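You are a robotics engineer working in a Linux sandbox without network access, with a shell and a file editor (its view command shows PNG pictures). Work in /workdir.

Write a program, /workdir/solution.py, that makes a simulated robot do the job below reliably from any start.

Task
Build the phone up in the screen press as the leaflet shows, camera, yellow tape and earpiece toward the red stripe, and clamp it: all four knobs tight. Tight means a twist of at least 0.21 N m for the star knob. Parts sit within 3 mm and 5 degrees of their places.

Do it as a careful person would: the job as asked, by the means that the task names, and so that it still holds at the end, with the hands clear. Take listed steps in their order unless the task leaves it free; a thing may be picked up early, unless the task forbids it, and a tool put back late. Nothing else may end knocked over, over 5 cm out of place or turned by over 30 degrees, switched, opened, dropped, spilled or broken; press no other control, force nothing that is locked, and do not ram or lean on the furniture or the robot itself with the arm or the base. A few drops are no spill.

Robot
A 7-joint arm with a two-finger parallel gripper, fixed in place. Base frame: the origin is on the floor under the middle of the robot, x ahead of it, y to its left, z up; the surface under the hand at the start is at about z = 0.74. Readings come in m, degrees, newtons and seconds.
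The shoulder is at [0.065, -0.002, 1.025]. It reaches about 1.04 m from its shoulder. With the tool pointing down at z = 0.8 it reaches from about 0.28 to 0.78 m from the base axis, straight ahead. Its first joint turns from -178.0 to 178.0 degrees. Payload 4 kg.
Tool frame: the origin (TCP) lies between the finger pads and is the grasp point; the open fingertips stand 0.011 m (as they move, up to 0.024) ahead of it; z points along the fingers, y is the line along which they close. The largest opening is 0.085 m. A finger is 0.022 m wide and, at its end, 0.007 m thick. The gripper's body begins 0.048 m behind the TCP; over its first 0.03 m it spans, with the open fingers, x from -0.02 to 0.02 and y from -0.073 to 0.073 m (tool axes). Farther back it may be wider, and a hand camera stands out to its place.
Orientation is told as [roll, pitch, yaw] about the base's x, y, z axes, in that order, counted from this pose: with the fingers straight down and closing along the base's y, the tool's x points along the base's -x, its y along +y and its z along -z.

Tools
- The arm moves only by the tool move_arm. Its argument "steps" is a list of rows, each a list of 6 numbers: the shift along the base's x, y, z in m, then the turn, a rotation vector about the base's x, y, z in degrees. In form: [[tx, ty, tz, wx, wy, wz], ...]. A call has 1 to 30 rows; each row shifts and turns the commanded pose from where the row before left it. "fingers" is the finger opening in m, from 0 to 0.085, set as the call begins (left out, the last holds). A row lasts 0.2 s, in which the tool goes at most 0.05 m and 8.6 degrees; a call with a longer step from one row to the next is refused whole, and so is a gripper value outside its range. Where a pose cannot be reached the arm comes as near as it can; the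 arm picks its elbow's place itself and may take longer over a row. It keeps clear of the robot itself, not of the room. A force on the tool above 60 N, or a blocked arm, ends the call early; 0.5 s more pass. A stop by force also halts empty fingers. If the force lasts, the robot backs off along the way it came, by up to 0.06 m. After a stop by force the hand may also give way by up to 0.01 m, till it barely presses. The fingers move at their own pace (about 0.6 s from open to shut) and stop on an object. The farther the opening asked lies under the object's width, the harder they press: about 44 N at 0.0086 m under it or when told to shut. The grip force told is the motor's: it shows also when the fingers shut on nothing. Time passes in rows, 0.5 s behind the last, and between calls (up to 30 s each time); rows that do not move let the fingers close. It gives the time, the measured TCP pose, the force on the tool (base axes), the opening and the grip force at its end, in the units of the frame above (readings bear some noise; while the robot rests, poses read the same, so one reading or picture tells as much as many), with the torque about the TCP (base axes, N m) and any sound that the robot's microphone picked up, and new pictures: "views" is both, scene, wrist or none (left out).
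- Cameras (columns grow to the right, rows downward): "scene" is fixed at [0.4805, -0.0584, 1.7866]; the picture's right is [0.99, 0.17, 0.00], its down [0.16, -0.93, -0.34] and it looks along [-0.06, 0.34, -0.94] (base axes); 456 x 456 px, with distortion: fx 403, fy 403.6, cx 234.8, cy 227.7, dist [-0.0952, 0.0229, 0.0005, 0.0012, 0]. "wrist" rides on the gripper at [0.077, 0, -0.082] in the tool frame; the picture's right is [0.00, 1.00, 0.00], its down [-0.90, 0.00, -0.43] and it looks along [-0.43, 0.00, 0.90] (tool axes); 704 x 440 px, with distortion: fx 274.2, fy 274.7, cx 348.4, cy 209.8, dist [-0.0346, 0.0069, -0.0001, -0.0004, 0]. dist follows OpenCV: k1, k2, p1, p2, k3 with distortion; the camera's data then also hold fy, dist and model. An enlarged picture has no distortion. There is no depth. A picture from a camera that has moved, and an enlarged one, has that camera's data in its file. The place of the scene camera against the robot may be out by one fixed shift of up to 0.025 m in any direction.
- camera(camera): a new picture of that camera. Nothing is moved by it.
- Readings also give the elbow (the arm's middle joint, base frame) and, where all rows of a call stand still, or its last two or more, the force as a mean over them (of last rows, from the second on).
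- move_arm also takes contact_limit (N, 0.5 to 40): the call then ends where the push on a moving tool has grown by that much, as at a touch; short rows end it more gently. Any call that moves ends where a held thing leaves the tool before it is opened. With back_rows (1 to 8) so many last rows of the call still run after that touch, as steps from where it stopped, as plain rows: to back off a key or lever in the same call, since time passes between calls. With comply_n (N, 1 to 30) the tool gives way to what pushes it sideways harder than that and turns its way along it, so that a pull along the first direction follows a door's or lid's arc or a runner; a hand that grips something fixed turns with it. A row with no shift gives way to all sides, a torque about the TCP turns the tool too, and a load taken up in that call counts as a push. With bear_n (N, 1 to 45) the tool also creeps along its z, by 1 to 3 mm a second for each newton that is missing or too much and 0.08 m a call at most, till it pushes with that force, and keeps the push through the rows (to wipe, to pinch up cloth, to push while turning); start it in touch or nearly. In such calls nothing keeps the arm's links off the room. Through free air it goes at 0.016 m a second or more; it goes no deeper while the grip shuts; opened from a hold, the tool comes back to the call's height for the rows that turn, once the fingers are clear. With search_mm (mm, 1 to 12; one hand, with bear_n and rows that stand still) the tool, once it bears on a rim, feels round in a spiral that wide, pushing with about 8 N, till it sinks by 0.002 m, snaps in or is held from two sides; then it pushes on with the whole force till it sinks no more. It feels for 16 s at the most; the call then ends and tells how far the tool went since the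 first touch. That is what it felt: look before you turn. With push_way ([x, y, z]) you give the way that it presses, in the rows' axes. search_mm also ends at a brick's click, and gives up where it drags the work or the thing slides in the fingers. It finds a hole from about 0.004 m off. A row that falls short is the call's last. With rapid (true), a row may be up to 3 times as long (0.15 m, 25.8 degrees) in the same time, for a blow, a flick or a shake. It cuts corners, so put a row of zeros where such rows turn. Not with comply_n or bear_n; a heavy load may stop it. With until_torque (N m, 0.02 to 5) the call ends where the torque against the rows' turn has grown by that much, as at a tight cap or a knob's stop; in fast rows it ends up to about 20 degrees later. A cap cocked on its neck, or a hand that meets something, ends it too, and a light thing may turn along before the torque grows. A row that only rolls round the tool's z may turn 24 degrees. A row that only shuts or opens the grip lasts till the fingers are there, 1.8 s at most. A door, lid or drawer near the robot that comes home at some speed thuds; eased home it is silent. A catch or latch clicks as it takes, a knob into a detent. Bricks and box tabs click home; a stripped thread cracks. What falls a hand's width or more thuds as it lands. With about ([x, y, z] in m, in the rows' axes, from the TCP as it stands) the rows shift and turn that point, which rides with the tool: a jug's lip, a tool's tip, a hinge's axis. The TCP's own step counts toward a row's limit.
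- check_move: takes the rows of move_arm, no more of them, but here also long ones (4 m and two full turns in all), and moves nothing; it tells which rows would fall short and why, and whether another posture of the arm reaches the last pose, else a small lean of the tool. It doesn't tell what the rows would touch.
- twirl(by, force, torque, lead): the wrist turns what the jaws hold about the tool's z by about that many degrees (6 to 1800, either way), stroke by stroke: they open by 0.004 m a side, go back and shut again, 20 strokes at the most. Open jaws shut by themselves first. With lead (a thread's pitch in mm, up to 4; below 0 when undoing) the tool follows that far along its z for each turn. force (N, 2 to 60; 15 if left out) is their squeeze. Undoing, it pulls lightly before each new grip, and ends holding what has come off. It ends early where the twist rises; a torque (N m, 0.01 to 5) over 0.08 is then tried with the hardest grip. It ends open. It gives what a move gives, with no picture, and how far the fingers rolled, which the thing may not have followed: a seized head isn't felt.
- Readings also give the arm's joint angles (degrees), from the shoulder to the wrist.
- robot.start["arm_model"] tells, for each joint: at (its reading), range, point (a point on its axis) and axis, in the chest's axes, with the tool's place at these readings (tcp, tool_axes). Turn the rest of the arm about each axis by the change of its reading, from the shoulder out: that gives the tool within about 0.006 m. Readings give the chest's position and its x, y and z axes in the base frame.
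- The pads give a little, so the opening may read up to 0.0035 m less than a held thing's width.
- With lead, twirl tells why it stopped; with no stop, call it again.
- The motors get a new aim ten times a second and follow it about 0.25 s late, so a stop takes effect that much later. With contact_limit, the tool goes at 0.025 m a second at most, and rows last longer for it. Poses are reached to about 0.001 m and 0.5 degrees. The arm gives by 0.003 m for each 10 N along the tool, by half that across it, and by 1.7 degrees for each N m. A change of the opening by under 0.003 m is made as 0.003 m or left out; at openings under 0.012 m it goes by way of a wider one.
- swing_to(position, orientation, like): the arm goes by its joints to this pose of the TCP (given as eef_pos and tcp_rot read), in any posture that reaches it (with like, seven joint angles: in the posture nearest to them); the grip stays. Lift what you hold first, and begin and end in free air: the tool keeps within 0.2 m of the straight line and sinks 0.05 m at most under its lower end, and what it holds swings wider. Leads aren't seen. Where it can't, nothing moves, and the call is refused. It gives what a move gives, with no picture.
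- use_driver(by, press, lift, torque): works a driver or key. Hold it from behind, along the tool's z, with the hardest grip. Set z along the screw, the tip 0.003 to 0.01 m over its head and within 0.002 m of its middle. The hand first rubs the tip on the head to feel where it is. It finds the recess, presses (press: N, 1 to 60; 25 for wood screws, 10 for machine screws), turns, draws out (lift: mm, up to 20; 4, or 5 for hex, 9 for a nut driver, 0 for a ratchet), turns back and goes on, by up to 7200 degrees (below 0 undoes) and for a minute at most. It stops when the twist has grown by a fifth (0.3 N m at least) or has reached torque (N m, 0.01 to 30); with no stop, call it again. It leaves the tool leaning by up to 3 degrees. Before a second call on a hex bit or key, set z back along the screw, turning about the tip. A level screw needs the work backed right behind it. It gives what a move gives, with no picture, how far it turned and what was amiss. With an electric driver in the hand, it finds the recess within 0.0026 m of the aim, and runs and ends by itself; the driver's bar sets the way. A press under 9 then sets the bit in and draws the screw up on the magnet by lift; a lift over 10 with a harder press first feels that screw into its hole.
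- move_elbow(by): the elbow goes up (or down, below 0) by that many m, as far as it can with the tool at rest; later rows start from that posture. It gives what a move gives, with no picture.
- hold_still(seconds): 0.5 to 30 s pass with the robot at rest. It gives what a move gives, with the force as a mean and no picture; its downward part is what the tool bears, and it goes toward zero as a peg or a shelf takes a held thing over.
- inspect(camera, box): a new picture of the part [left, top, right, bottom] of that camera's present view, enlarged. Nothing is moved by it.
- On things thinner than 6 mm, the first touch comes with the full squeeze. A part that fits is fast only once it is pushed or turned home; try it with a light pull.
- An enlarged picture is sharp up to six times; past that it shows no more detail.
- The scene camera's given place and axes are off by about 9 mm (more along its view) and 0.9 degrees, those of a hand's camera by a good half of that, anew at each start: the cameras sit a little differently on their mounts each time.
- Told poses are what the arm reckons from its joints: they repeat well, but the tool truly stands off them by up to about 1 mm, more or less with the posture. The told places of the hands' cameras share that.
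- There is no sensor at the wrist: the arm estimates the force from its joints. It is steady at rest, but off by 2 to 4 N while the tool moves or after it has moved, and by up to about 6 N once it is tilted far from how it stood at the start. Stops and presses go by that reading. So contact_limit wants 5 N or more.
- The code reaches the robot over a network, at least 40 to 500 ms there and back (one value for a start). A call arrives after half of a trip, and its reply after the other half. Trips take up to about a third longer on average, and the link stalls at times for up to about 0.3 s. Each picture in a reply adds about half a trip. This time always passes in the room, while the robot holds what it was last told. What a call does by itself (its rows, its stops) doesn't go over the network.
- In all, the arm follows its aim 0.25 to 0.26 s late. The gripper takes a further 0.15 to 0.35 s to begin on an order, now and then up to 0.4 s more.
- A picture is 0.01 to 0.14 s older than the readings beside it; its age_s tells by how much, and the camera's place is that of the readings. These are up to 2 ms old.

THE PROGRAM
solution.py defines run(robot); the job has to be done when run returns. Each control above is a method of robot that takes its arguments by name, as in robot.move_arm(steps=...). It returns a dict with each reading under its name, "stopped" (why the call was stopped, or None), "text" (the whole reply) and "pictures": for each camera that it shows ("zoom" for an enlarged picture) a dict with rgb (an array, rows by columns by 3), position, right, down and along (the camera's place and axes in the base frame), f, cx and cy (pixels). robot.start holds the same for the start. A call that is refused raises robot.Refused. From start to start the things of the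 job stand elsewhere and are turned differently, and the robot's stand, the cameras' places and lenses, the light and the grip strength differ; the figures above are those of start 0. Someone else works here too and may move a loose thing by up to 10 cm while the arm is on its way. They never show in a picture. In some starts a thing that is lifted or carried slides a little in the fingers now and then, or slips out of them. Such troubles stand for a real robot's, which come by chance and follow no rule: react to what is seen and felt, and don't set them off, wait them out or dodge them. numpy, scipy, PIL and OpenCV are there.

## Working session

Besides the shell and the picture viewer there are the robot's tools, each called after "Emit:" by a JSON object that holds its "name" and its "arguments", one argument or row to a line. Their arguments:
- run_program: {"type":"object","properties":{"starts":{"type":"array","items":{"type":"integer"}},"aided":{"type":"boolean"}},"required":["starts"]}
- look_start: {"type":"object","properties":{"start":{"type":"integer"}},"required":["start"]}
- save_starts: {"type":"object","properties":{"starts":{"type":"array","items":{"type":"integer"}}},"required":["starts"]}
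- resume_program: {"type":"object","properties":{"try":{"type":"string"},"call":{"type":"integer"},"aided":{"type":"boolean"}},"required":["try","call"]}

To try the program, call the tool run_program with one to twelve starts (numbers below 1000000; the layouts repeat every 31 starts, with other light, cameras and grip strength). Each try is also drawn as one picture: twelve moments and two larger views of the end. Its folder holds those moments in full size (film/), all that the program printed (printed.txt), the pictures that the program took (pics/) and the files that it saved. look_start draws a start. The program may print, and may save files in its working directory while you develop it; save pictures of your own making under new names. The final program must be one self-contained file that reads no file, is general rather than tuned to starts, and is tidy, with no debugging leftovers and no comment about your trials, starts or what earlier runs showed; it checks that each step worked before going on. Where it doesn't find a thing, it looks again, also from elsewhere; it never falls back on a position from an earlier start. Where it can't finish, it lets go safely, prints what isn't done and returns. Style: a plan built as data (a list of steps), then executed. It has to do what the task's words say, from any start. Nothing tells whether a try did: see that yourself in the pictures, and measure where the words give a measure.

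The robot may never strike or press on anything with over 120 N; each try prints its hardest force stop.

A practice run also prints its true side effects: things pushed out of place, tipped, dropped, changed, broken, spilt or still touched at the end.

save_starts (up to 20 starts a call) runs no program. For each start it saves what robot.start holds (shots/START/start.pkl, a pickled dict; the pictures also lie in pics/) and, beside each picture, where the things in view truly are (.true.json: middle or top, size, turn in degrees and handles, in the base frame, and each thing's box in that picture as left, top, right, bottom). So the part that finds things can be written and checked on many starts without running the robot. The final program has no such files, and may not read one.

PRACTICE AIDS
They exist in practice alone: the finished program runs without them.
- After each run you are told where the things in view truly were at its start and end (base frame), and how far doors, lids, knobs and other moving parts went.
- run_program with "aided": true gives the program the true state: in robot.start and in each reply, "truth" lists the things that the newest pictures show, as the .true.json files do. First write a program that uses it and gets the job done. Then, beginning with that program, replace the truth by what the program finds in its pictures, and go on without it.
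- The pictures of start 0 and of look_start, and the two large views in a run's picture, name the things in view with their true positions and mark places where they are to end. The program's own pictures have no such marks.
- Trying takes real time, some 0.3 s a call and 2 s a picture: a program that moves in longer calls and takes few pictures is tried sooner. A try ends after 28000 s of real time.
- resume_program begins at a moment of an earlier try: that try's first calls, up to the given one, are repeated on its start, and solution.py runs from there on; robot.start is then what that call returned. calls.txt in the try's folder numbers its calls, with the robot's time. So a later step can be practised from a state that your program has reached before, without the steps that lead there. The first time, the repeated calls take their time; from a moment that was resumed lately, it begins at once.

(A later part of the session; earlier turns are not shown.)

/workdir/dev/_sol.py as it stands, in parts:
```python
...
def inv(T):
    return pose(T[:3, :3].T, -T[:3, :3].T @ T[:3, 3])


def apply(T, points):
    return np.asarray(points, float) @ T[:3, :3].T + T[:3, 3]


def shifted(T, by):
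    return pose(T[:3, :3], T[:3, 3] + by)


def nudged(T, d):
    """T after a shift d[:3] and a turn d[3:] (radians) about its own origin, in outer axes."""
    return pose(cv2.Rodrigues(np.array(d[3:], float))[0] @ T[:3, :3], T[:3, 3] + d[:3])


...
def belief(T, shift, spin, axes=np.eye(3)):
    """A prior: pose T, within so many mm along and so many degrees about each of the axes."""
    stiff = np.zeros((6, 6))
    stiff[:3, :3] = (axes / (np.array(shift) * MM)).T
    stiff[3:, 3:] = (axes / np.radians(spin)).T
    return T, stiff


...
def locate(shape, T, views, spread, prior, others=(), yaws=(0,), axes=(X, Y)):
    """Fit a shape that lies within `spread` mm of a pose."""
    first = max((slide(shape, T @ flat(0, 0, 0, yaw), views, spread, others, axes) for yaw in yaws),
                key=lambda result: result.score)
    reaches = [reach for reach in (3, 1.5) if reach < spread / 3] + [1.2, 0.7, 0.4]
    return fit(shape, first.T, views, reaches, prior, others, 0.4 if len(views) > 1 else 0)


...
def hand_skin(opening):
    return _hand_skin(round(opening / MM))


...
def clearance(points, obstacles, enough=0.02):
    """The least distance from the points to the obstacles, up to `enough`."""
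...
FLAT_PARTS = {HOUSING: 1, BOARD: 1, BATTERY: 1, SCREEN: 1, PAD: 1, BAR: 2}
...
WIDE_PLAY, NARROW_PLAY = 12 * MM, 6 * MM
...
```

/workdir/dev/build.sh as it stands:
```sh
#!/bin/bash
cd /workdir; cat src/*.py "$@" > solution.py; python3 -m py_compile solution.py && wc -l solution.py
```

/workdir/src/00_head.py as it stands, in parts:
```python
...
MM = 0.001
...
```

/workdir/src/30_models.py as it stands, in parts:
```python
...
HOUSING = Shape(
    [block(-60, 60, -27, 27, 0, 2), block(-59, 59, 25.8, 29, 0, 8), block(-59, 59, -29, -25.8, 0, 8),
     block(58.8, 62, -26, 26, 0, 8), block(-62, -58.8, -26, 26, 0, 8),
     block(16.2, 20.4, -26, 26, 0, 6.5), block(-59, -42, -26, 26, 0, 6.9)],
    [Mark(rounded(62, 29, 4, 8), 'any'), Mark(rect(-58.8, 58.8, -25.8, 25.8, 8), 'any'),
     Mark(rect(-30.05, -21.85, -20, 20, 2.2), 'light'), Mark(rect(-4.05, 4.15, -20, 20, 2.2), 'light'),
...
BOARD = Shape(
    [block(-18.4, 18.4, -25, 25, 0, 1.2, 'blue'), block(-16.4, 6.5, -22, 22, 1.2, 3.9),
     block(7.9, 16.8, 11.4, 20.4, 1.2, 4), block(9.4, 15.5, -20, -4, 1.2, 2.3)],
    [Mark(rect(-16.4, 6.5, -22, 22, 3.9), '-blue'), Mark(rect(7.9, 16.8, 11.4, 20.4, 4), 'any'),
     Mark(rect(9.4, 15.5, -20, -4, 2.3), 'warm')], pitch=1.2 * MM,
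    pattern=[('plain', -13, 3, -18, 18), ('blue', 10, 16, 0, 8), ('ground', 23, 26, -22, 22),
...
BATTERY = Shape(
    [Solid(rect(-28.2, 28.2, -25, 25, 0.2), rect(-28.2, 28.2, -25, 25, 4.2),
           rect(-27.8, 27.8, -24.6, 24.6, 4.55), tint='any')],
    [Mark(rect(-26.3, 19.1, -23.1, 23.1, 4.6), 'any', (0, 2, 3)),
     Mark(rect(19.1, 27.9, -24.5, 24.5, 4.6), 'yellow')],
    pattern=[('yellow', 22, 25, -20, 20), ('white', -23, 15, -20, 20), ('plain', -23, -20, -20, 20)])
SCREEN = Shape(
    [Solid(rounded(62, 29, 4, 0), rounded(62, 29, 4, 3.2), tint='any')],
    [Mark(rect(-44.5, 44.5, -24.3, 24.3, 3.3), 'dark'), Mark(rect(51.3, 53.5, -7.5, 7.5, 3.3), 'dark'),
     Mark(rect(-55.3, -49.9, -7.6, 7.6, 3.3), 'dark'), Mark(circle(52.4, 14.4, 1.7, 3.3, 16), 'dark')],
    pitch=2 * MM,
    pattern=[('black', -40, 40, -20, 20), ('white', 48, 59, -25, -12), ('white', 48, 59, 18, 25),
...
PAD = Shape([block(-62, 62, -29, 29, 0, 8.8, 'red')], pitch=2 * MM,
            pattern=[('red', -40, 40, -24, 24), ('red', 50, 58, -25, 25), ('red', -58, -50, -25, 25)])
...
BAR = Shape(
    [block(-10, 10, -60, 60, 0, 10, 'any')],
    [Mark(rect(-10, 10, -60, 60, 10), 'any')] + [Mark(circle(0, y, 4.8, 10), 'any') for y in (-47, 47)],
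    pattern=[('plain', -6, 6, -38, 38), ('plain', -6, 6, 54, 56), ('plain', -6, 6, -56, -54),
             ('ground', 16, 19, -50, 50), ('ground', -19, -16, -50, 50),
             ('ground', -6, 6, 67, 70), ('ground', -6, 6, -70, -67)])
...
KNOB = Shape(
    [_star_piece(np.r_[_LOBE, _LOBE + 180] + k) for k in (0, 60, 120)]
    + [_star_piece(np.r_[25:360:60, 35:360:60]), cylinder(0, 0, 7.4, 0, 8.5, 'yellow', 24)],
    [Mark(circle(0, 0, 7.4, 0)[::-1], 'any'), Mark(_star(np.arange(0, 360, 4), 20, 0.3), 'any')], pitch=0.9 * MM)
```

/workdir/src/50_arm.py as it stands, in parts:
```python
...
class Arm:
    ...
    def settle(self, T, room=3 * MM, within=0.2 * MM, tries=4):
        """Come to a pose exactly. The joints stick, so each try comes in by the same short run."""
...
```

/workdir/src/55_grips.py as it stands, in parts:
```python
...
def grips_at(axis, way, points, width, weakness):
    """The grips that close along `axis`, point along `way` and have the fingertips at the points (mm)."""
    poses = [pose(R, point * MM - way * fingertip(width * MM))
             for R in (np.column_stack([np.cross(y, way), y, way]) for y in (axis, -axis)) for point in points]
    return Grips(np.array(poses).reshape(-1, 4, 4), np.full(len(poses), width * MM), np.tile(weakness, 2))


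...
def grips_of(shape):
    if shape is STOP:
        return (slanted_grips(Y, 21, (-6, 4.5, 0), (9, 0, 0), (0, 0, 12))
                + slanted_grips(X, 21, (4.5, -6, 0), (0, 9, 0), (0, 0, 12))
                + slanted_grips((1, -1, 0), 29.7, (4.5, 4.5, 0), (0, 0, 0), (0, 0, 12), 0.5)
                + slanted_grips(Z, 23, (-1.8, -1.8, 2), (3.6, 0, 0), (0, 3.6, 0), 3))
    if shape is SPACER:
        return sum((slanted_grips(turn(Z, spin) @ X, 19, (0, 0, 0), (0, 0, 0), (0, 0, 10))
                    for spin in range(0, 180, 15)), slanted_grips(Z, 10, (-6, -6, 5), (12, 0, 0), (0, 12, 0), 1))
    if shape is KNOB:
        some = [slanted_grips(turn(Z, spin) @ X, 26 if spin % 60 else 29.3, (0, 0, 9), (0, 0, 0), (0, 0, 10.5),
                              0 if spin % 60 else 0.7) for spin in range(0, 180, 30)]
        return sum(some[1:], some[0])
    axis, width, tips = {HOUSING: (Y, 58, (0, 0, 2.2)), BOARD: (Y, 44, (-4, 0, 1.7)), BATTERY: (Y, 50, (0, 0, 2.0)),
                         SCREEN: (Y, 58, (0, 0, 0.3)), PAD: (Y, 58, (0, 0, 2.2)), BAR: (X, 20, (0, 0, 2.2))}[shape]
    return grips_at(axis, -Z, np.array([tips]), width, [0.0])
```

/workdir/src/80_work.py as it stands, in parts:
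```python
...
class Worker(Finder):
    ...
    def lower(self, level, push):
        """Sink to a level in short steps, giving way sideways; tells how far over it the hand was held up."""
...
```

```bash
cd /workdir && cat src/75_choose.py src/80_work.py dev/rec.py dev/t4.py dev/t5.py dev/viz.py dev/v1.py
```

```text
# ---------------------------------------------------------------- choosing a grip

APPROACH, STEEPEST = 0.035, 53
WIDE_PLAY, NARROW_PLAY = 12 * MM, 6 * MM


@dataclass
class Move:
    """How a part is picked up, and where it goes: to its seat, or down again to be gripped anew."""
    grip: np.ndarray
    width: float
    play: float
    goal: np.ndarray
    final: bool


class Chooser:
    """Chooses the move that takes a measured part nearest to its seat."""

    def __init__(self, chain, bench, thing, step):
        self.chain, self.bench, self.thing, self.step = chain, bench, thing, step
        self.firm, self.movable = bench.firm(thing), bench.movable(thing)
        self.spots = bench.bare_spots(thing)[:12:4]

    def reached(self, T, way):
        return all(self.chain.posture(shifted(T, share * way)) is not None for share in (0, 1))

    @staticmethod
    def swept(T, width, play, way):
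        opened = apply(T, hand_skin(width + play))
        return np.vstack([apply(T, hand_skin(width))] + [opened + share * way for share in (0, 0.25, 0.5, 1)])

    def picking(self, grip, width):
        """What it costs to pick the part up by a grip, and how far to open; None if it cannot be done."""
        T = self.thing.T @ grip
        way, options = -APPROACH * T[:3, 2], []
        if self.reached(T, way):
            for cost, play in ((0, WIDE_PLAY), (0.5, NARROW_PLAY)):
                points = self.swept(T, width, play, way)
                if clearance(points, self.firm, 2 * MM) > 0.9 * MM:
                    options.append((cost + (2 * MM - clearance(points, self.movable, 2 * MM)) / MM, play))
                    if options[-1][0] == 0:
                        break
        return min(options, default=None)

    def seating(self, grip, width):
        """A seat for the part, turned so that the hand can set it in by this grip, or None."""
        goals = [place @ flat(0, 0, 0, yaw) for place in self.bench.vacant(self.step) for yaw in self.step.yaws]
        goals = [goal for goal in goals if self.reached(goal @ grip, 0.05 * Z)]
        for goal in sorted(goals, key=lambda goal: np.abs(self.chain.posture(goal @ grip)[4:7:2]).sum()):
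            if self.thing.shape in FLAT_PARTS or clearance(
                    self.swept(goal @ grip, width, NARROW_PLAY, 0.03 * Z), self.firm + self.movable, 2 * MM) > 1.2 * MM:
                return goal

    def resting(self, grip, width, up, height):
        """A pose over a bare spot, with this direction up, that the hand can let the part go in, or None.

        The part lies crosswise to the arm there, since the hand leans best to its sides.
        """
        shape, R = self.thing.shape, aligning(up, Z)
        across = heading(R @ (Z if abs(up[2]) < 0.93 else grip[:3, 2]))
        for side, spot in product((90, -90, 65, -65), self.spots):
            turned = turn(Z, heading(spot - self.bench.shoulder) + side - across) @ R
            goal = pose(turned, np.r_[(spot - turned @ shape.middle)[:2], spot[2] + height])
            way = -APPROACH * (goal @ grip)[:3, 2]
            if self.reached(goal @ grip, way) and clearance(
                    self.swept(goal @ grip, width, NARROW_PLAY, way), self.firm + self.movable, 2 * MM) > 0.9 * MM:
                return goal

    def candidates(self, grips):
        """Rows of a cost, a grip's index, the part's direction that is to be up and its height when let go."""
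        shape, T = self.thing.shape, self.thing.T
        floor = min(self.bench.ground(self.thing.middle + 0.015 * way) for way in (X, -X, Y, -Y))
        usable = np.flatnonzero((grips.leans(T[2, :3]) < STEEPEST)
                                & (grips.lowest(T[2, :3], NARROW_PLAY) > floor - T[2, 3] + 0.9 * MM))
        grips = grips[usable]
        base = grips.weakness + (grips.leans(T[2, :3]) / 30) ** 2
        final = grips.leans(Z) < self.step.lean
        if shape is KNOB:
            final &= np.linalg.norm(grips.poses[:, :2, 3], axis=1) < 0.5 * MM
        rows = [np.c_[base + (grips.leans(Z) / 15) ** 2, usable, np.zeros((len(usable), 4))][final]]
        now = rest_of(shape, T)[1] if shape in RESTS else 0
        for up, count, tumble in set_downs(shape) if shape in RESTS else ():
            touching = -(shape.points @ up).min()
            height = np.maximum(touching, 1.5 * MM - grips.lowest(up, NARROW_PLAY))
            cost = (base + (grips.leans(up) / 30) ** 2 + (height - touching) / (3 * MM) + (tumble / 25) ** 2
                    + 8 + 8 * count + 8 * (count >= now > 0))
            good = (grips.leans(up) < STEEPEST) & (height < touching + 6 * MM)
            rows.append(np.c_[cost, usable, np.tile(up, (len(usable), 1)), height][good])
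        rows = np.vstack(rows)
        return rows[rows[:, 0].argsort()]

    def choose(self):
        grips, picks, misses = grips_of(self.thing.shape), {}, Counter()
        least, best = np.inf, None
        for cost, k, *up, height in self.candidates(grips):
            k, final = int(k), not any(up)
            if cost >= least or (best and len(picks) > 2500):
                break
            if k not in picks:
                picks[k] = self.picking(grips.poses[k], grips.widths[k])
            if picks[k] and cost + picks[k][0] < least and misses[k] < 6:
                grip, width = grips.poses[k], grips.widths[k]
                goal = self.seating(grip, width) if final else self.resting(grip, width, np.array(up), height)
                misses[k] += goal is None
                if goal is not None:
                    least, best = cost + picks[k][0], Move(grip, width, picks[k][1], goal, final)
        if not best:
            raise Trouble('the part cannot be gripped where it lies')
        return best


# ---------------------------------------------------------------- picking up and setting in

SQUEEZE, YIELD = 9 * MM, 0.3 * MM


@dataclass
class Held:
    """A part in the fingers, and its pose in the tool's frame."""
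    thing: Thing
    T: np.ndarray
    width: float

    @property
    def shape(self):
        return self.thing.shape


class Worker(Finder):
    """Brings the parts to their seats."""

    def pick(self, thing, move):
        """Grip a measured part and lift it; tells whether it was still there."""
        arm, bench, shape = self.arm, self.bench, thing.shape
        arm.fingers(move.width + move.play)
        self.travel(thing.T @ move.grip @ pose(p=-APPROACH * Z))
        prior = belief(thing.T, (2, 2, 0.03), (0.03, 0.03, 0.03 if shape is SPACER else 2))
        result = locate(shape, thing.T, [self.close_up(thing)], 4, prior, bench.bodies(thing))
        if result.score < 0.4 or apart(result.T, thing.T)[0] > 3 * MM:
            return False
        thing.T = result.T
        T = thing.T @ move.grip
        arm.line(T @ pose(p=-10 * MM * Z), 0.01, contact_limit=10)
        arm.line(T, 2 * MM, contact_limit=8)
        if apart(arm.T, T)[0] > 2 * MM:
            arm.line(T @ pose(p=-APPROACH * Z))
            raise Trouble('the fingers met something on their way to the part')
        arm.fingers(move.width - SQUEEZE)
        off = apply(inv(T), arm.T[:3, 3]) * [1, 0, 1]
        self.held = Held(thing, shifted(inv(move.grip), -off), move.width)
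        bench.loose.remove(thing)
        self.regard()
        arm.shift(0.03 * Z, 0.01)
        return True

    def regard(self, level=None):
        """Measure how the part sits in the fingers.

        One picture shows well where the part is across the line of sight, but poorly how far off
        it is. So its height is taken as before, or as the `level` that was felt, unless it has slid.
        """
        arm, held = self.arm, self.held
        if abs(arm.opening - held.width + 1.5 * MM) > 3.5 * MM:
            raise Slip('the part is not in the fingers')
        arm.rest()
        shape, T, axes = SQUASHED_PAD if held.shape is PAD else held.shape, arm.T @ held.T, arm.T[:3, :3]
        view = arm.zoom(apply(T, shape.points), 0.008)
        if level is not None:
            sight = T[:3, 3] - view.eye
            T = shifted(T, sight * (level - T[2, 3]) / sight[2])
        result = locate(shape, T, [view], 6, belief(T, (3, 1, 0.1), (0.3, 1.5, 0.7), axes), axes=axes.T[:2])
        if level is None and (abs((result.T - T)[:3, 3] @ axes[:, 0]) > 1 * MM or result.score < 0.45):
            result = fit(shape, result.T, [view], (2, 1, 0.6, 0.4), belief(T, (1.2, 1, 1.2), (0.3, 2, 0.7), axes))
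        if result.score < 0.35:
            raise Trouble('the part does not sit in the fingers as it should')
        held.T = inv(arm.T) @ result.T

    def sight(self, step, goal):
        """A seat's pose as the camera sees it from here."""
        bench = self.bench
        guide = next((thing for thing in bench.built if thing.shape is step.guide), Thing(PRESS, bench.press))
        view = self.arm.zoom(apply(guide.T, guide.shape.points))
        others = placed(self.held.shape, self.arm.T @ self.held.T)
        others += [(solid, thing.T) for thing in bench.built if thing is not guide for solid in thing.solids]
        result = fit(guide.shape, guide.T, [view], (2.5, 1.5, 0.8, 0.5),
                     belief(guide.T, (1, 1, 0.2), (0.05, 0.05, 0.3)), others)
        return result.T @ inv(guide.T) @ goal if result.score > 0.5 else goal

    def let_go(self, play=NARROW_PLAY, way=None):
        arm, held = self.arm, self.held
        held.thing.T, self.held = arm.T @ held.T, None
        arm.fingers(held.width + play)
        arm.shift(-APPROACH * arm.T[:3, 2] if way is None else way, 0.008)
        return held.thing

    def set_down(self, goal):
        """Put the held part on a bare spot."""
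        arm = self.arm
        self.travel(shifted(goal @ inv(self.held.T), 0.02 * Z))
        self.regard()
        T = goal @ inv(self.held.T)
        arm.line(shifted(T, 4 * MM * Z), 0.005)
        arm.line(T, 1 * MM, contact_limit=5)
        thing = self.let_go()
        thing.T, thing.measured, thing.doubt = pose(p=thing.middle), False, -1.0
        self.bench.loose.append(thing)

    def lower(self, level, push):
        """Sink to a level in short steps, giving way sideways; tells how far over it the hand was held up."""
        arm, give = self.arm, push * YIELD
        while True:
            lag = arm.T[:3, 3] - arm.aim[:3, 3]
            left = arm.aim[2, 3] - level + give
            if lag[2] > give or left < 0.1 * MM:
                return arm.T[2, 3] - level
            aside = lag * [1, 1, 0] * (np.linalg.norm(lag[:2]) > 0.4 * MM)
            if not arm.shift(aside - min(left, 2.5 * MM) * Z, 1.3 * MM):
                return arm.T[2, 3] - level

    def bring(self, step, goal):
        """Carry the held part over its seat. The phone's parts stay low and pass between the studs."""
        arm, held, press = self.arm, self.held, self.bench.press
        if held.shape in PHONE_PARTS:
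            side = np.sign(apply(inv(press), arm.T[:3, 3])[0])
            gate = pose(goal[:3, :3], apply(press, [side * (0.05 + held.shape.points[:, 0].max()), 0, 0.031]))
            self.travel(gate @ inv(held.T))
            self.regard()
            arm.line(shifted(goal, Z * (gate - goal)[2, 3]) @ inv(held.T), 0.015)
        else:
            self.travel(shifted(goal @ inv(held.T), (step.entry + 18) * MM * Z))

    def set_in(self, step, goal):
        """Lower the held part into its seat and let it go."""
        arm, held, bench = self.arm, self.held, self.bench
        self.bring(step, goal)
        goal = self.sight(step, goal)
        self.regard()
        for attempt in range(3):
            arm.settle(shifted(goal @ inv(held.T), (step.entry + 4) * MM * Z))
            short = self.lower((goal @ inv(held.T))[2, 3] + step.drop * MM, step.push)
            if short < max(0.4 * (step.entry - step.drop), 2) * MM:
                break
            self.regard(goal[2, 3] + step.entry * MM)
        if held.shape is KNOB:
            self.tighten()
        thing = self.let_go(way=0.04 * Z)
        thing.T = goal
        self.bench.built.append(thing)

    def tighten(self):
        arm = self.arm
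        for _ in range(3):
            arm.note(arm.robot.twirl(by=1800, force=15, torque=0.35, lead=1.25))
        arm.aim = arm.T

    def inspect(self, thing):
        views = []
        for _ in range(2):
            self.travel(self.viewpoint(thing.middle, (0.19, 0.23), views))
            views.append(self.close_up(thing))
        return locate(thing.shape, thing.T, views, 4, belief(thing.T, (3, 3, 3), (5, 5, 5)), self.bench.bodies(thing))

    def advance(self, step):
        """Take one part of a step to its seat, or to where it can be gripped better."""
        thing = self.find(step.shape)
        move = Chooser(self.arm.chain, self.bench, thing, step).choose()
        if self.pick(thing, move):
            if move.final:
                self.set_in(step, move.goal)
                self.inspect(thing)
            else:
                self.set_down(move.goal)

    def recover(self):
        """Get the hand free after trouble, and look where the part has got to."""
        arm, bench = self.arm, self.bench
        thing = self.let_go(way=0.05 * Z)
        place = apply(thing.T, thing.shape.middle)
        if thing.shape in FLAT_PARTS:
            thing.T = shifted(thing.T, Z * (bench.ground(place) - thing.T[2, 3]))
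            bench.loose.append(thing)
        else:
            self.travel(self.viewpoint(np.r_[place[:2], bench.level], (0.28, 0.24)))
            bench.refresh([arm.picture()], place, 0.22)

    def do(self, step):
        troubles = 0
        while self.bench.vacant(step):
            try:
                self.advance(step)
            except Trouble as trouble:
                print(f'{step.name}: {trouble}')
                troubles += 1
                if troubles > 3:
                    raise
                if self.held:
                    self.recover()


import pickle,time as _time,os as _os
LOG=[]
TAG=['']
NAMES={id(v):k for k,v in list(globals().items()) if isinstance(v,Shape)}
np.set_printoptions(suppress=True,precision=2,linewidth=170)
def show(T): return '%s yaw %.1f tilt %.1f'%(np.round(T[:3,3]*1000,1),heading(T[:3,0]),angle(T[:3,2],Z))
def sd(A,B):
    d=difference(inv(B)@A,np.eye(4)); return '%s %s'%(np.round(d[:3]*1000,2),np.round(np.degrees(d[3:]),1))
def dump_bench(b):
    th=lambda t:(NAMES[id(t.shape)],t.T,t.measured)
    return dict(level=b.level,outline=b.outline,fixtures={NAMES[id(k)]:v for k,v in b.fixtures.items()},loose=[th(t) for t in b.loose],built=[th(t) for t in b.built],spots=b.spots)
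def save(**extra):
    pickle.dump(LOG,open('log.pkl','wb')); pickle.dump(extra,open('extra.pkl','wb'))
W=[None]
_view=Arm.view
def _logged(self,picture):
    v=_view(self,picture); w=W[0]; ok,enc=cv2.imencode('.png',picture['rgb'])
    LOG.append(dict(pic=dict(picture,rgb=None),png=enc,T=self.T,opening=self.opening,mount=self.mount,tag=TAG[0],t=self.reading['t'],call=CALLS[0],
                    bench=w and dict(dump_bench(w.bench),spots=None),held=w and w.held and (NAMES[id(w.held.shape)],w.held.T)))
    v.n=len(LOG)-1; return v
Arm.view=_logged
CALLS=[0]
class Spy:
    def __init__(s,r): s.r=r; s.start=r.start; s.Refused=r.Refused; s.truth=None
    def __getattr__(s,n):
        def call(**k):
            try: o=getattr(s.r,n)(**k)
            except s.Refused as e: print('   REFUSED',n,e); raise
            finally: CALLS[0]+=1
            if o.get('truth'): s.truth=o['truth']
            if n=='twirl' or o.get('stopped') or k.get('bear_n') or 'sound' in o:
                print('   #%d'%CALLS[0],n,{a:b for a,b in k.items() if a not in ('steps','position','orientation','like')},'->',o.get('stopped'),np.array(o['eef_pos'])*1e3,'F',o['wrist_force'],'M',o['wrist_torque'],'op %.1f'%(o['opening']*1e3),o.get('sound',''),o['text'].split('\nt:')[0][:300] if n=='twirl' or k.get('search_mm') else '')
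            return o
        return call
def _wrap(cls,name,after=None):
    f=getattr(cls,name)
    def g(self,*a,**k):
        old=TAG[0]; TAG[0]=name; pre=(W[0].held.T.copy() if W[0].held else None)
        try: r=f(self,*a,**k)
        finally: TAG[0]=old
        if after: print(' %s #%d p%d'%(name,CALLS[0],len(LOG)-1),after(self,a,r,pre))
        return r
    setattr(cls,name,g)
LAST=[None]
_fit=fit
def fit(*a,**k):
    LAST[0]=_fit(*a,**k); return LAST[0]
def _nm(t): return NAMES[id(t.shape)]
_wrap(Worker,'sweep'); _wrap(Worker,'calibrate',lambda s,a,r,p:show(s.bench.press))
_wrap(Worker,'examine_small',lambda s,a,r,p:'%s %s %s'%(_nm(a[0]),r,show(a[0].T)))
_wrap(Worker,'examine_flat',lambda s,a,r,p:'%s %s %s %.2f'%(_nm(a[0]),r,show(a[0].T),LAST[0].score))
_wrap(Chooser,'choose',lambda s,a,m,p:'w%.0f+%.0f %.0f>%.0f %s'%(m.width*1e3,m.play*1e3,angle((s.thing.T@m.grip)[:3,2],-Z),angle((m.goal@m.grip)[:3,2],-Z),'seat' if m.final else 'down '+show(m.goal)))
_wrap(Worker,'pick',lambda s,a,r,p:'%s %.2f op %.1f grip %.0f'%(r,LAST[0].score,s.arm.opening*1e3,s.arm.reading['gripper_force']))
_wrap(Worker,'regard',lambda s,a,r,p:'%.2f %s op %.1f'%(LAST[0].score,np.r_[(apply(s.held.T,s.held.shape.middle)-apply(p,s.held.shape.middle))*1e3,np.degrees(difference(s.held.T,p)[3:])],s.arm.opening*1e3))
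_wrap(Worker,'sight',lambda s,a,r,p:'%.2f %s'%(LAST[0].score,sd(r,a[1])))
_wrap(Worker,'inspect',lambda s,a,r,p:'%.2f %s'%(r.score,sd(r.T,a[0].T)))
_let=Worker.let_go
def _let_go(self,*a,**k):
    print(' let_go #%d'%CALLS[0],show(inv(self.bench.press)@self.arm.T@self.held.T),'F',self.arm.force); return _let(self,*a,**k)
Worker.let_go=_let_go
_wrap(Worker,'lower',lambda s,a,r,p:'short %.1f lag %s F %s'%(r*1e3,(s.arm.T[:3,3]-s.arm.aim[:3,3])*1e3,s.arm.force))
def run(robot):
    w=W[0]=Worker(Spy(robot))
    try:
        w.survey()
        for step in PLAN:
            print('==',step.name); w.do(step)
    except Trouble as e:
        print('TROUBLE',e)
    finally:
        print('t',w.arm.reading['t'])
        save(bench=dump_bench(w.bench),mount=w.arm.mount)
        print('\n'*3000)
def run(robot):
    w=W[0]=Worker(Spy(robot)); arm=w.arm
    def free():
        arm.rest(); h=w.held; sh=SQUASHED_PAD if h.shape is PAD else h.shape; T=arm.T@h.T; ax=arm.T[:3,:3]
        v=arm.zoom(apply(T,sh.points),0.015)
        r=max((locate(sh,nudged(T,np.r_[0,0,-dz*MM,ax[:,1]*np.radians(a)]),[v],9,belief(T,(9,2,9),(2,15,2),ax),axes=ax.T[:2]) for dz in (0,4) for a in (-10,-5,0,5,10)),key=lambda r:r.score)
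        H=inv(arm.T)@r.T; d=difference(H,h.T); return '%.2f %s %s op %.1f'%(r.score,d[:3]*1e3,np.degrees(d[3:]),arm.opening*1e3),H
    try:
        w.survey()
        for shape,deep in ((HOUSING,8),(SCREEN,6),(PAD,8),(BATTERY,7),(HOUSING,8),(SCREEN,6)):
            step=[s for s in PLAN if s.shape is shape][0]
            thing=w.find(shape); m=Chooser(arm.chain,w.bench,thing,step).choose(); m.grip=m.grip@pose(p=deep*MM*Z); T0=thing.T; w.pick(thing,m)
            A=arm.aim; B=shifted(w.bench.press@inv(w.held.T),0.07*Z)
            try:
                w.travel(B); print('  there',free()[0])
                w.travel(A); s,w.held.T=free(); print('  back ',s)
                arm.line(shifted(T0,MM*Z)@inv(w.held.T),0.005); w.let_go(); w.bench.loose.append(thing)
            except Trouble as e:
                print('TROUBLE',e); w.held=None; arm.shift(0.05*Z); arm.fingers(0.085)
    except Trouble as e:
        print('TROUBLE',e)
    finally:
        save(bench=dump_bench(w.bench),mount=w.arm.mount); print('\n'*3000)
import cv2,numpy as np,pickle,glob,os,sys
sys.path.insert(0,'/workdir/dev')
from mont import mont
def load(upto='99'):
    src=''.join(open(f).read() for f in sorted(glob.glob('/workdir/src/*.py')) if os.path.basename(f)[:2]<=upto)
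    open('/workdir/dev/_sol.py','w').write(src)
    import importlib,_sol; importlib.reload(_sol); return _sol
def overlay(S,view,items,others=(),gamma=0.7,reach=None):
    im=np.ascontiguousarray((255*(view.rgb/255.)**gamma).astype('u1'))
    for shape,T in items:
        p,px,n,t=S.edges_in_view(shape,T,view,others)
        for a,b in zip(px,n):
            cv2.circle(im,tuple(np.int32(a*16)),14,(0,255,0),-1,cv2.LINE_AA,4)
        if reach:
            m=S.match(shape,T,view,reach*1e-3,others); e=m.errors(T)*m.scale
            for a,b,k,w in zip(px,n,e,m.weights):
                if w<0.15: cv2.circle(im,tuple(np.int32(a*16)),24,(255,0,255),-1,cv2.LINE_AA,4)
                else: cv2.line(im,tuple(np.int32(a*16)),tuple(np.int32((a-b*k)*16)),(255,0,0),1,cv2.LINE_AA,4)
    return im
def rectify(S,view,T,x0,x1,y0,y1,z,res=8,grid=10):
    xs=np.arange(x0,x1,1/res); ys=np.arange(y1,y0,-1/res); A,B=np.meshgrid(xs,ys)
    im=view.sample(view.rgb,view.project(S.apply(T,np.stack([A,B,0*A+z],-1)*1e-3)))
    im=np.ascontiguousarray((255*(im/255.)**0.7).astype('u1'))
    if grid:
        for g in range(int(np.ceil(x0/grid))*grid,int(x1),grid):
            u=int(round((g-x0)*res)); im[::4,u]=(255,255,0); cv2.putText(im,str(g),(u+1,10),0,.35,(255,0,0))
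        for g in range(int(np.ceil(y0/grid))*grid,int(y1),grid):
            u=min(int(round((y1-g)*res)),len(ys)-1); im[u,::4]=(255,255,0); cv2.putText(im,str(g),(0,u-1),0,.35,(255,0,0))
    return im
def views_of(S,L,mount=None):
    for l in L:
        if l['pic']['rgb'] is None: l['pic']['rgb']=cv2.imdecode(l['png'],1)
    return [S.View(l['pic'],l['mount'] if mount is None else mount,[(h,l['T']) for h in S.hand_solids(l['opening'])]) for l in L]
def bench_of(S,d):
    b=S.Bench(np.array([.06,0,1.025])); b.level,b.outline=d['level'],d['outline']
    b.fixtures={getattr(S,k):v for k,v in d['fixtures'].items()}
    b.loose=[S.Thing(getattr(S,k),T,m) for k,T,m in d['loose']]; b.built=[S.Thing(getattr(S,k),T,m) for k,T,m in d['built']]
    return b
def run_of(f): return pickle.load(open(f+'/log.pkl','rb')),pickle.load(open(f+'/extra.pkl','rb'))
COL=np.array([(0,140,120),(200,150,90),(0,0,255),(255,255,0),(255,0,0),(128,128,128),(127,127,127),(-128,-128,-128)],float)
def paint(S,ch): return np.ascontiguousarray(np.clip(np.dstack([ch.shares[p] for p in S.PAINTS])@COL,0,255).astype('u1')[::-1])
# overlay of held part / things on logged pictures:  v1.py run cols idx...
import sys; sys.path.insert(0,'dev')
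from viz import *
S=load('89'); L,E=run_of(sys.argv[1]); ims=[]
cols=int(sys.argv[2])
for a in sys.argv[3:]:
    raw=a.endswith('r'); k=int(a.rstrip('r')); l=L[k]; v=views_of(S,[l])[0]
    nxt=L[k+1] if k+1<len(L) and l['tag']=='regard' and L[k+1]['held'] else l
    items=[]
    if nxt['held']: items=[(getattr(S,nxt['held'][0]),l['T']@nxt['held'][1])]
    else:
        b=bench_of(S,(L[k+1] if k+1<len(L) else l)['bench']); items=[(t.shape,t.T) for t in b.loose+b.built if not t.rough]
    im=overlay(S,v,[] if raw else items,reach=None)
    cv2.putText(im,'%d %s'%(k,l['tag']),(5,20),0,.7,(255,255,255),2)
    ims.append(im if cols<3 else cv2.resize(im,None,fx=2/cols,fy=2/cols,interpolation=cv2.INTER_AREA))
mont(ims,'dev/m.png',cols)
```

```bash
cd /workdir && python3 - <<'E'
import re
p='src/55_grips.py'; s=open(p).read()
a=s.index("    axis, width, tips = {HOUSING")
s=s[:a]+'''    axis, width, tips = {HOUSING: (Y, 58, (0, 0, -4)), BOARD: (X, 36.8, (0, 0, -5.5)), BATTERY: (X, 56.4, (0, 0, -5)),
                         SCREEN: (Y, 58, (0, 0, -5)), PAD: (Y, 58, (0, 0, -3)), BAR: (X, 20, (0, 0, -3))}[shape]
    return grips_at(axis, -Z, np.array([tips]), width, [0.0])


'''
open(p,'w').write(s)
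p='src/80_work.py'; s=open(p).read()
s=s.replace('''        result = locate(shape, T, [view], 6, belief(T, (3, 1, 0.1), (0.3, 1.5, 0.7), axes), axes=axes.T[:2])
        if level is None and''','''        result = locate(shape, T, [view], 6, belief(T, (3, 1, 0.1), (0.3, 1.5, 0.7), axes), axes=axes.T[:2])
        if held.shape in FLAT_PARTS:
            result = max((locate(shape, nudged(T, np.r_[0, 0, -sunk * MM, axes[:, 1] * np.radians(tip)]), [view], 9,
                                 belief(T, (9, 2, 9), (2, 15, 2), axes), axes=axes.T[:2])
                          for sunk in (0, 4) for tip in (0, -5, 5)), key=lambda result: result.score)
        elif level is None and''')
s=s.replace('''            short = self.lower((goal @ inv(held.T))[2, 3] + step.drop * MM, step.push)
            if short < max(0.4 * (step.entry - step.drop), 2) * MM:
                break
''','''            short = self.lower((goal @ inv(held.T))[2, 3] + drop, step.push if drop < 0.1 * MM or held.shape is KNOB else 0.5)
            if short < max(0.4 * (step.entry - step.drop), 2) * MM:
                break
''')
s=s.replace('''            arm.settle(shifted(goal @ inv(held.T), (step.entry + 4) * MM * Z))
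''','''            drop = step.drop * MM
            if held.shape in FLAT_PARTS:
                points = apply(goal @ inv(held.T), np.vstack([hand_skin(arm.opening), hand_skin(held.width + NARROW_PLAY)]))
                firm = bench.firm()
                drop = next(h for h in np.arange(0, 30, 0.25) * MM if clearance(points + h * Z, firm, MM) > 0.7 * MM)
                print('   drop', drop)
            arm.settle(shifted(goal @ inv(held.T), max((step.entry + 4) * MM, drop + 1 * MM) * Z))
''')
s=s.replace("if lag[2] > give or left < 0.1 * MM:","if lag[2] > max(give, 1.5 * MM) or left < 0.1 * MM:")
s=s.replace("0, 0.031]))","0, 0.033]))")
open(p,'w').write(s)
E
dev/build.sh dev/rec.py dev/t4.py
```

```text
1983 solution.py
```

Emit:
{"name": "run_program", "arguments": {
  "starts": [2]
}}

```text
start 2: the program ran to its end; ended at 1658 s after 873 calls; force stops 0; side effects: sp knob2 is still touched; picture: runs/023_start2/film.png
truly, at the start (base frame, m): gold phone housing middle [0.126, 0.516, 0.76], turned -41.0 degrees; blue logic board middle [0.035, 0.635, 0.758], turned -41.0 degrees; flat phone battery middle [0.107, 0.718, 0.758], turned -41.0 degrees; new phone screen middle [0.185, 0.584, 0.758], turned -41.0 degrees; orange pressure pad middle [0.244, 0.652, 0.76], turned -41.0 degrees; blue corner stop middle [0.511, 0.185, 0.759], turned -137.0 degrees; blue corner stop middle [0.554, 0.268, 0.759], turned 165.0 degrees; blue corner stop middle [0.61, 0.015, 0.751], turned 121.0 degrees; blue corner stop middle [0.497, 0.018, 0.751], turned 120.0 degrees; clamp bar middle [0.482, 0.331, 0.761], turned -45.0 degrees; clamp bar middle [0.522, 0.291, 0.761], turned -45.0 degrees; yellow spacer middle [0.333, 0.282, 0.745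], turned -69.0 degrees; yellow spacer middle [0.71, 0.291, 0.745], turned -123.0 degrees; yellow spacer middle [0.734, 0.101, 0.745], turned 125.0 degrees; yellow spacer middle [0.603, 0.215, 0.753], turned -135.0 degrees; star knob middle [0.192, 0.357, 0.75], turned -93.0 degrees
truly, at the end (base frame, m): gold phone housing middle [0.332, 0.43, 0.762], turned -45.0 degrees; new phone screen middle [0.332, 0.431, 0.768], turned -45.0 degrees; orange pressure pad middle [0.331, 0.431, 0.774], turned 135.0 degrees; blue corner stop middle [0.396, 0.408, 0.76], turned -45.0 degrees; blue corner stop middle [0.368, 0.356, 0.768], turned -141.0 degrees; clamp bar middle [0.354, 0.408, 0.783], turned -45.0 degrees; clamp bar middle [0.309, 0.454, 0.783], turned -45.0 degrees; yellow spacer middle [0.343, 0.488, 0.793], turned -35.0 degrees; yellow spacer middle [0.322, 0.376, 0.793], turned 147.0 degrees; yellow spacer middle [0.388, 0.441, 0.793], turned -174.0 degrees; yellow spacer middle [0.276, 0.422, 0.793], turned 38.0 degrees; star knob middle [0.192, 0.357, 0.75], turned -93.0 degrees; star knob middle [0.557, -0.011, 0.75], turned -77.0 degrees; star knob middle [0.496, 0.424, 0.75], turned 24.0 degrees; star knob middle [0.751, 0.324, 0.75], turned 21.0 degrees; press leaflet middle [0.595, 0.56, 0.873], turned -49.0 degrees
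```

```bash
cd /workdir && grep -v '^$' runs/023_start2/printed.txt | cut -c1-260
```

```text
 calibrate #42 p13 [332.  430.3 757.9] yaw -44.9 tilt 0.0
== corner stops
 examine_small #49 p16 STOP True [510.1 178.4 757.5] yaw 42.8 tilt 0.0
 choose #49 p16 w21+12 0>0 seat
 regard #60 p18 0.59 [ 0.37  0.64 -0.55  0.15 -0.25 -0.11] op 20.8
 pick #61 p18 True 0.59 op 20.8 grip 32
 sight #65 p19 0.93 [-0.44  0.06  0.13] [ 0.  0. -0.]
 regard #66 p20 0.45 [ 0.32  0.06  0.   -0.01  0.    0.03] op 20.8
 lower #81 p20 short 1.0 lag [0.1  0.1  4.01] F [-1.6 -1.3  6.8]
 let_go #81 [65.2 33.7  1.1] yaw -179.9 tilt 0.4 F [-1.6 -1.3  6.8]
 inspect #90 p22 0.65 [ 0.89 -0.49  0.66] [ 0.1 -0.9 -0.1]
 examine_small #97 p25 STOP True [601.9  16.3 749.4] yaw -59.0 tilt 0.0
 choose #97 p25 w21+12 0>0 seat
 regard #108 p27 0.69 [-0.06  1.22 -0.22  0.19  0.1  -0.09] op 21.3
 pick #109 p27 True 0.69 op 21.3 grip 32
 sight #114 p28 0.96 [-0.    0.14 -0.03] [-0. -0.  0.]
 regard #115 p29 0.58 [-0.02  0.    0.1  -0.    0.08 -0.03] op 21.3
 lower #130 p29 short 0.8 lag [0.1  0.   3.77] F [-0.8 -0.8  6.2]
 let_go #130 [-65.6 -30.9   0.7] yaw -0.2 tilt 0.1 F [-0.8 -0.8  6.2]
 inspect #139 p31 0.65 [-0.28  0.36  0.74] [-0.9  1.3  0.7]
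 examine_small #147 p34 STOP True [547.3 264.6 757.5] yaw -14.7 tilt 0.0
 choose #147 p34 w21+12 0>0 seat
 regard #158 p36 0.47 [ 0.37  0.95 -0.36 -0.02  0.02 -0.08] op 21.3
 pick #159 p36 True 0.47 op 21.3 grip 39
 sight #163 p37 0.99 [-0.12 -0.03  0.02] [ 0.  -0.   0.1]
 regard #164 p38 0.45 [-0.16  0.29  0.01  0.01  0.04  0.  ] op 21.3
 lower #179 p38 short 1.1 lag [0.1  0.1  4.11] F [-1.5 -0.9  6.1]
 let_go #179 [-65.4  33.8   1.1] yaw -89.9 tilt 0.1 F [-1.5 -0.9  6.1]
 inspect #188 p40 0.76 [-0.18  0.03 -0.01] [ 0.9  0.7 -0.2]
 examine_small #196 p43 STOP True [489.6  19.8 749.4] yaw -60.4 tilt 0.0
 choose #196 p43 w21+12 0>0 seat
 regard #207 p45 0.49 [-0.21  0.64 -0.03 -0.    0.18 -0.19] op 20.8
 pick #208 p45 True 0.49 op 20.8 grip 32
 sight #212 p46 0.95 [ 0.36  0.95 -0.11] [ 0.  0. -0.]
 regard #213 p47 0.62 [-0.04  0.2   0.01 -0.02  0.04  0.05] op 20.8
 lower #224 p47 short 9.1 lag [ 0.4  -0.1   3.13] F [-1.4 -1.5  6.3]
 regard #226 p48 0.41 [ 1.11  0.61 -1.14 -0.03 -0.22 -0.01] op 20.8
 lower #237 p48 short 10.5 lag [0.  0.2 4.9] F [-2.5 -1.7 11.5]
 regard #239 p49 0.59 [-0.82 -0.12  0.82 -0.    0.06 -0.17] op 20.8
 lower #250 p49 short 10.0 lag [0.   0.   4.43] F [-1.  -2.  10.7]
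 regard #252 p50 0.61 [-0.01 -0.01  0.01  0.05  0.05 -0.12] op 20.8
 let_go #252 [ 62.  -32.1   9.4] yaw 90.3 tilt 0.5 F [-0.9 -1.8 10.5]
 inspect #261 p52 0.26 [-0.01  3.65 -0.9 ] [-1.5 -0.4  0.4]
== housing
 examine_flat #268 p55 HOUSING True [126.4 515.4 755.9] yaw -41.0 tilt 0.0 0.59
 choose #268 p55 w58+12 0>0 seat
 regard #279 p57 0.39 [ 0.05  0.63 -0.43  0.22  0.19 -0.02] op 58.0
 pick #280 p57 True 0.39 op 58.0 grip 39
 regard #283 p58 0.50 [ 0.01  0.   -0.02 -0.11  0.02 -0.03] op 58.0
 sight #286 p59 0.90 [0.06 0.04 0.01] [ 0.  -0.   0.1]
 regard #287 p60 0.42 [-0.04  0.12  0.1   0.02 -0.07 -0.06] op 58.0
   drop 0.0055
 lower #300 p60 short 0.6 lag [0.  0.1 0.8] F [0.1 1.5 0.7]
 let_go #300 [0.1 0.1 6.2] yaw 0.2 tilt 0.3 F [0.1 1.5 0.7]
 inspect #309 p62 0.81 [-0.31 -0.57  0.15] [-0.1  0.  -0.5]
== logic board
 examine_flat #316 p65 BOARD True [ 35.4 634.4 755.9] yaw -41.0 tilt 0.0 0.82
 choose #316 p65 w37+12 0>0 seat
 regard #327 p67 0.70 [ 0.48  0.79 -1.08  0.19  0.33 -0.41] op 36.9
 pick #328 p67 True 0.70 op 36.9 grip 40
 regard #331 p68 0.54 [ 0.49  0.01 -0.17  0.06 -0.11  0.03] op 36.9
 sight #334 p69 0.83 [-0.35 -1.25 -0.04] [ 0.  -0.  -0.3]
 regard #335 p70 0.69 [-0.29 -0.09  0.44  0.01 -0.44  0.04] op 36.9
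   drop 0.0125
 lower #344 p70 short -0.0 lag [-0.7  -0.1   0.11] F [0.3 0.1 0. ]
 let_go #344 [39.2 -2.  14.6] yaw -0.0 tilt 0.3 F [0.3 0.1 0. ]
 inspect #353 p72 0.83 [0.67 0.47 1.25] [-0.2 -0.8 -1.2]
== battery
 examine_flat #360 p75 BATTERY True [107.2 717.4 755.9] yaw -41.0 tilt 0.0 0.66
 choose #360 p75 w56+12 0>0 seat
 regard #371 p77 0.49 [-0.49  0.38  0.17  0.72 -0.51 -0.21] op 56.7
 pick #372 p77 True 0.49 op 56.7 grip 39
 regard #375 p78 0.55 [-0.64  0.18  0.87  0.3  -0.59  0.07] op 56.7
 sight #378 p79 0.78 [ 0.03 -0.9  -0.02] [ 0.  -0.  -0.3]
 regard #379 p80 0.57 [ 0.07 -0.02 -0.01 -0.23  0.03  0.07] op 56.7
   drop 0.01
 lower #388 p80 short -0.1 lag [ 0.26 -0.14  0.04] F [-0.1 -0.5 -0.4]
 let_go #388 [-12.5  -1.4  12.1] yaw -0.5 tilt 0.1 F [-0.1 -0.5 -0.4]
 inspect #397 p82 0.77 [-0.72  0.64  0.47] [-0.8 -0.1 -0.1]
== screen
 examine_flat #404 p85 SCREEN True [185.1 583.1 755.9] yaw -40.9 tilt 0.0 0.94
 choose #404 p85 w58+12 0>0 seat
 regard #415 p87 0.44 [-0.24  0.62 -0.3   0.02 -0.09 -0.05] op 58.0
 pick #416 p87 True 0.44 op 58.0 grip 40
 regard #419 p88 0.45 [-0.14  0.02  0.32  0.31  0.2   0.03] op 58.0
 sight #422 p89 0.90 [ 0.17  0.04 -0.09] [-0.  -0.   0.1]
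 regard #423 p90 0.46 [ 0.    0.02 -0.06 -0.34 -0.35 -0.07] op 58.0
   drop 0.0055
 lower #433 p90 short -0.5 lag [-0.24 -0.22 -0.32] F [0.9 0.1 0.8]
 let_go #433 [ 0.1 -0.2 12.9] yaw 0.0 tilt 0.3 F [0.9 0.1 0.8]
 inspect #442 p92 0.71 [-0.63 -0.73  0.14] [ 1.3  0.2 -0.2]
== pressure pad
 examine_flat #449 p95 PAD True [244.1 651.2 755.9] yaw 138.9 tilt 0.0 0.86
 choose #449 p95 w58+12 0>0 seat
 regard #460 p97 0.97 [ 0.81  0.64 -0.02 -0.01  0.81 -0.07] op 55.6
 pick #461 p97 True 0.97 op 55.6 grip 37
 regard #464 p98 0.77 [ 0.13  0.03 -0.02 -0.91 -0.82 -0.09] op 55.6
 sight #467 p99 0.89 [ 0.15 -0.08  0.04] [-0.  -0.   0.1]
 regard #468 p100 0.79 [-0.31  0.06  0.07  0.79  0.24  0.1 ] op 55.6
   drop 0.0032500000000000003
 lower #478 p100 short 0.1 lag [0.1  0.   0.22] F [ 0.2 -0.1  0.7]
 let_go #478 [ 0.4  0.6 14.7] yaw 0.1 tilt 0.3 F [ 0.2 -0.1  0.7]
 inspect #487 p102 0.75 [-1.17 -0.66 -0.8 ] [-0.3 -0.3  0.1]
== clamp bars
 examine_flat #494 p105 BAR True [481.7 329.9 755.9] yaw -44.9 tilt 0.0 0.97
 choose #494 p105 w20+12 0>0 seat
 regard #505 p107 0.63 [ 0.27  0.76 -0.86 -0.13  0.28 -0.03] op 20.0
 pick #506 p107 True 0.63 op 20.0 grip 33
 sight #509 p108 0.71 [-0.44 -0.16 -0.09] [ 0. -0.  0.]
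 regard #510 p109 0.70 [-0.44  0.05  0.99 -0.33 -0.69 -0.01] op 20.0
   drop 0.00375
 lower #530 p109 short 0.9 lag [-0.2   0.3   1.05] F [ 1.7  1.1 -0.2]
 let_go #530 [32.6 -0.8 24.7] yaw 0.1 tilt 0.3 F [ 1.7  1.1 -0.2]
 inspect #539 p111 0.82 [-0.08 -0.31  0.35] [-0.1 -1.7 -0.1]
 examine_flat #546 p114 BAR True [521.1 290.5 755.9] yaw -44.9 tilt 0.0 0.90
 choose #546 p114 w20+12 0>0 seat
 regard #557 p116 0.61 [ 0.43  0.71 -0.58 -0.26  0.3  -0.06] op 20.0
 pick #558 p116 True 0.61 op 20.0 grip 32
 sight #562 p117 0.87 [-0.15  0.01 -0.03] [-0. -0. -0.]
 regard #563 p118 0.80 [-0.15 -0.02  0.78 -0.06 -0.77  0.04] op 20.0
   drop 0.00425
 lower #582 p118 short 0.7 lag [-0.   -0.1   0.82] F [1.1 0.4 1.8]
 let_go #582 [-31.9  -0.9  25. ] yaw 0.1 tilt 0.2 F [1.1 0.4 1.8]
 inspect #591 p120 0.86 [-0.42 -0.45 -0.01] [ 0.  -1.1  0. ]
== spacers
 examine_small #599 p123 SPACER True [332.2 281.6 739.9] yaw 9.6 tilt 0.0
 choose #599 p123 w19+12 0>0 seat
 regard #610 p125 0.88 [ 0.48  0.7  -0.46  0.09  0.19  0.  ] op 18.7
 pick #611 p125 True 0.88 op 18.7 grip 32
 sight #616 p126 0.91 [-0.07 -0.25  0.01] [-0.   0.  -0.1]
 regard #617 p127 0.82 [-0.09  0.04  0.   -0.02 -0.15  0.  ] op 18.7
 lower #635 p127 short -0.1 lag [0.2  0.   1.65] F [-0.4 -1.1  3.6]
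 let_go #635 [-31.7  47.8  30. ] yaw 89.6 tilt 0.0 F [-0.4 -1.1  3.6]
 inspect #644 p129 0.87 [0.72 0.84 0.06] [-0.1 -0.4  0.1]
 examine_small #651 p132 SPACER True [601.3 214.4 748. ] yaw -128.8 tilt 0.0
 choose #651 p132 w19+12 0>0 seat
 regard #662 p134 0.94 [ 0.68  0.73 -0.51 -0.06  0.12 -0.04] op 18.7
 pick #663 p134 True 0.94 op 18.7 grip 32
 sight #666 p135 0.86 [ 0.   -0.1   0.11] [-0.  0.  0.]
 regard #667 p136 0.83 [-0.02  0.01  0.1  -0.   -0.02  0.  ] op 18.7
 lower #681 p136 short 0.2 lag [0.   0.   1.96] F [-0.9 -1.5  3.3]
 let_go #681 [-31.8 -46.   30.4] yaw 90.0 tilt 0.1 F [-0.9 -1.5  3.3]
 inspect #690 p138 0.78 [0.9  0.86 0.67] [-1.  -0.3  0.7]
 examine_small #697 p141 SPACER True [709.1 290.4 739.9] yaw -136.1 tilt 0.0
 choose #697 p141 w19+12 0>0 seat
 regard #709 p143 0.86 [ 0.16  0.65 -0.24  0.15  0.32 -0.07] op 18.7
 pick #710 p143 True 0.86 op 18.7 grip 32
 sight #714 p144 0.86 [ 0.35 -0.01 -0.09] [0.  0.  0.1]
 regard #715 p145 0.81 [-0.11  0.12  0.1  -0.   -0.02  0.  ] op 18.7
 lower #732 p145 short 0.4 lag [-0.1   0.    2.03] F [-0.3 -0.6  2.6]
 let_go #732 [ 32.3 -45.7  30.4] yaw -180.0 tilt 0.4 F [-0.3 -0.6  2.6]
 inspect #741 p147 0.92 [ 0.52 -0.92  0.59] [ 0.1 -0.3 -1.5]
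 examine_small #748 p150 SPACER True [732.1 100.6 739.9] yaw -133.1 tilt 0.0
 choose #748 p150 w19+12 0>0 seat
 regard #759 p152 0.85 [ 0.6   0.77 -0.33  0.05  0.08 -0.01] op 18.5
 pick #760 p152 True 0.85 op 18.5 grip 30
 sight #763 p153 0.80 [-0.24 -0.18 -0.06] [-0.  -0.  -0.1]
 regard #764 p154 0.77 [-0.02 -0.03  0.   -0.   -0.01  0.  ] op 18.5
 lower #782 p154 short -0.0 lag [0.   0.1  1.79] F [-1.  -0.3  2.2]
 let_go #782 [32.1 47.5 30. ] yaw -30.0 tilt 0.1 F [-1.  -0.3  2.2]
 inspect #791 p156 0.83 [ 0.8  -0.34  0.8 ] [ 0.8 -0.4 -0.1]
== star knobs
 examine_small #798 p159 KNOB True [495.9 422.9 739.9] yaw 24.3 tilt 0.0
 choose #798 p159 w26+12 0>0 seat
star knobs: the part is not in the fingers
 let_go #807 [121.2 111.1 -18. ] yaw 69.4 tilt 0.1 F [-0.1 -0.8  0.2]
 examine_small #820 p164 KNOB True [495.5 422.8 739.9] yaw 24.1 tilt 0.0
 choose #820 p164 w26+12 0>0 seat
star knobs: the part is not in the fingers
 let_go #829 [121.  110.8 -18. ] yaw 69.1 tilt 0.1 F [-0.9 -0.2  0.9]
 examine_small #842 p169 KNOB True [495.4 423.2 739.9] yaw 24.1 tilt 0.0
 choose #842 p169 w26+12 0>0 seat
star knobs: the part is not in the fingers
 let_go #851 [120.3 110.7 -18. ] yaw 69.1 tilt 0.3 F [-0.4 -1.2  1.2]
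 examine_small #864 p174 KNOB True [494.6 423.1 739.9] yaw 24.1 tilt 0.0
 choose #864 p174 w26+12 0>0 seat
star knobs: the part is not in the fingers
TROUBLE the part is not in the fingers
t 1657.8
```

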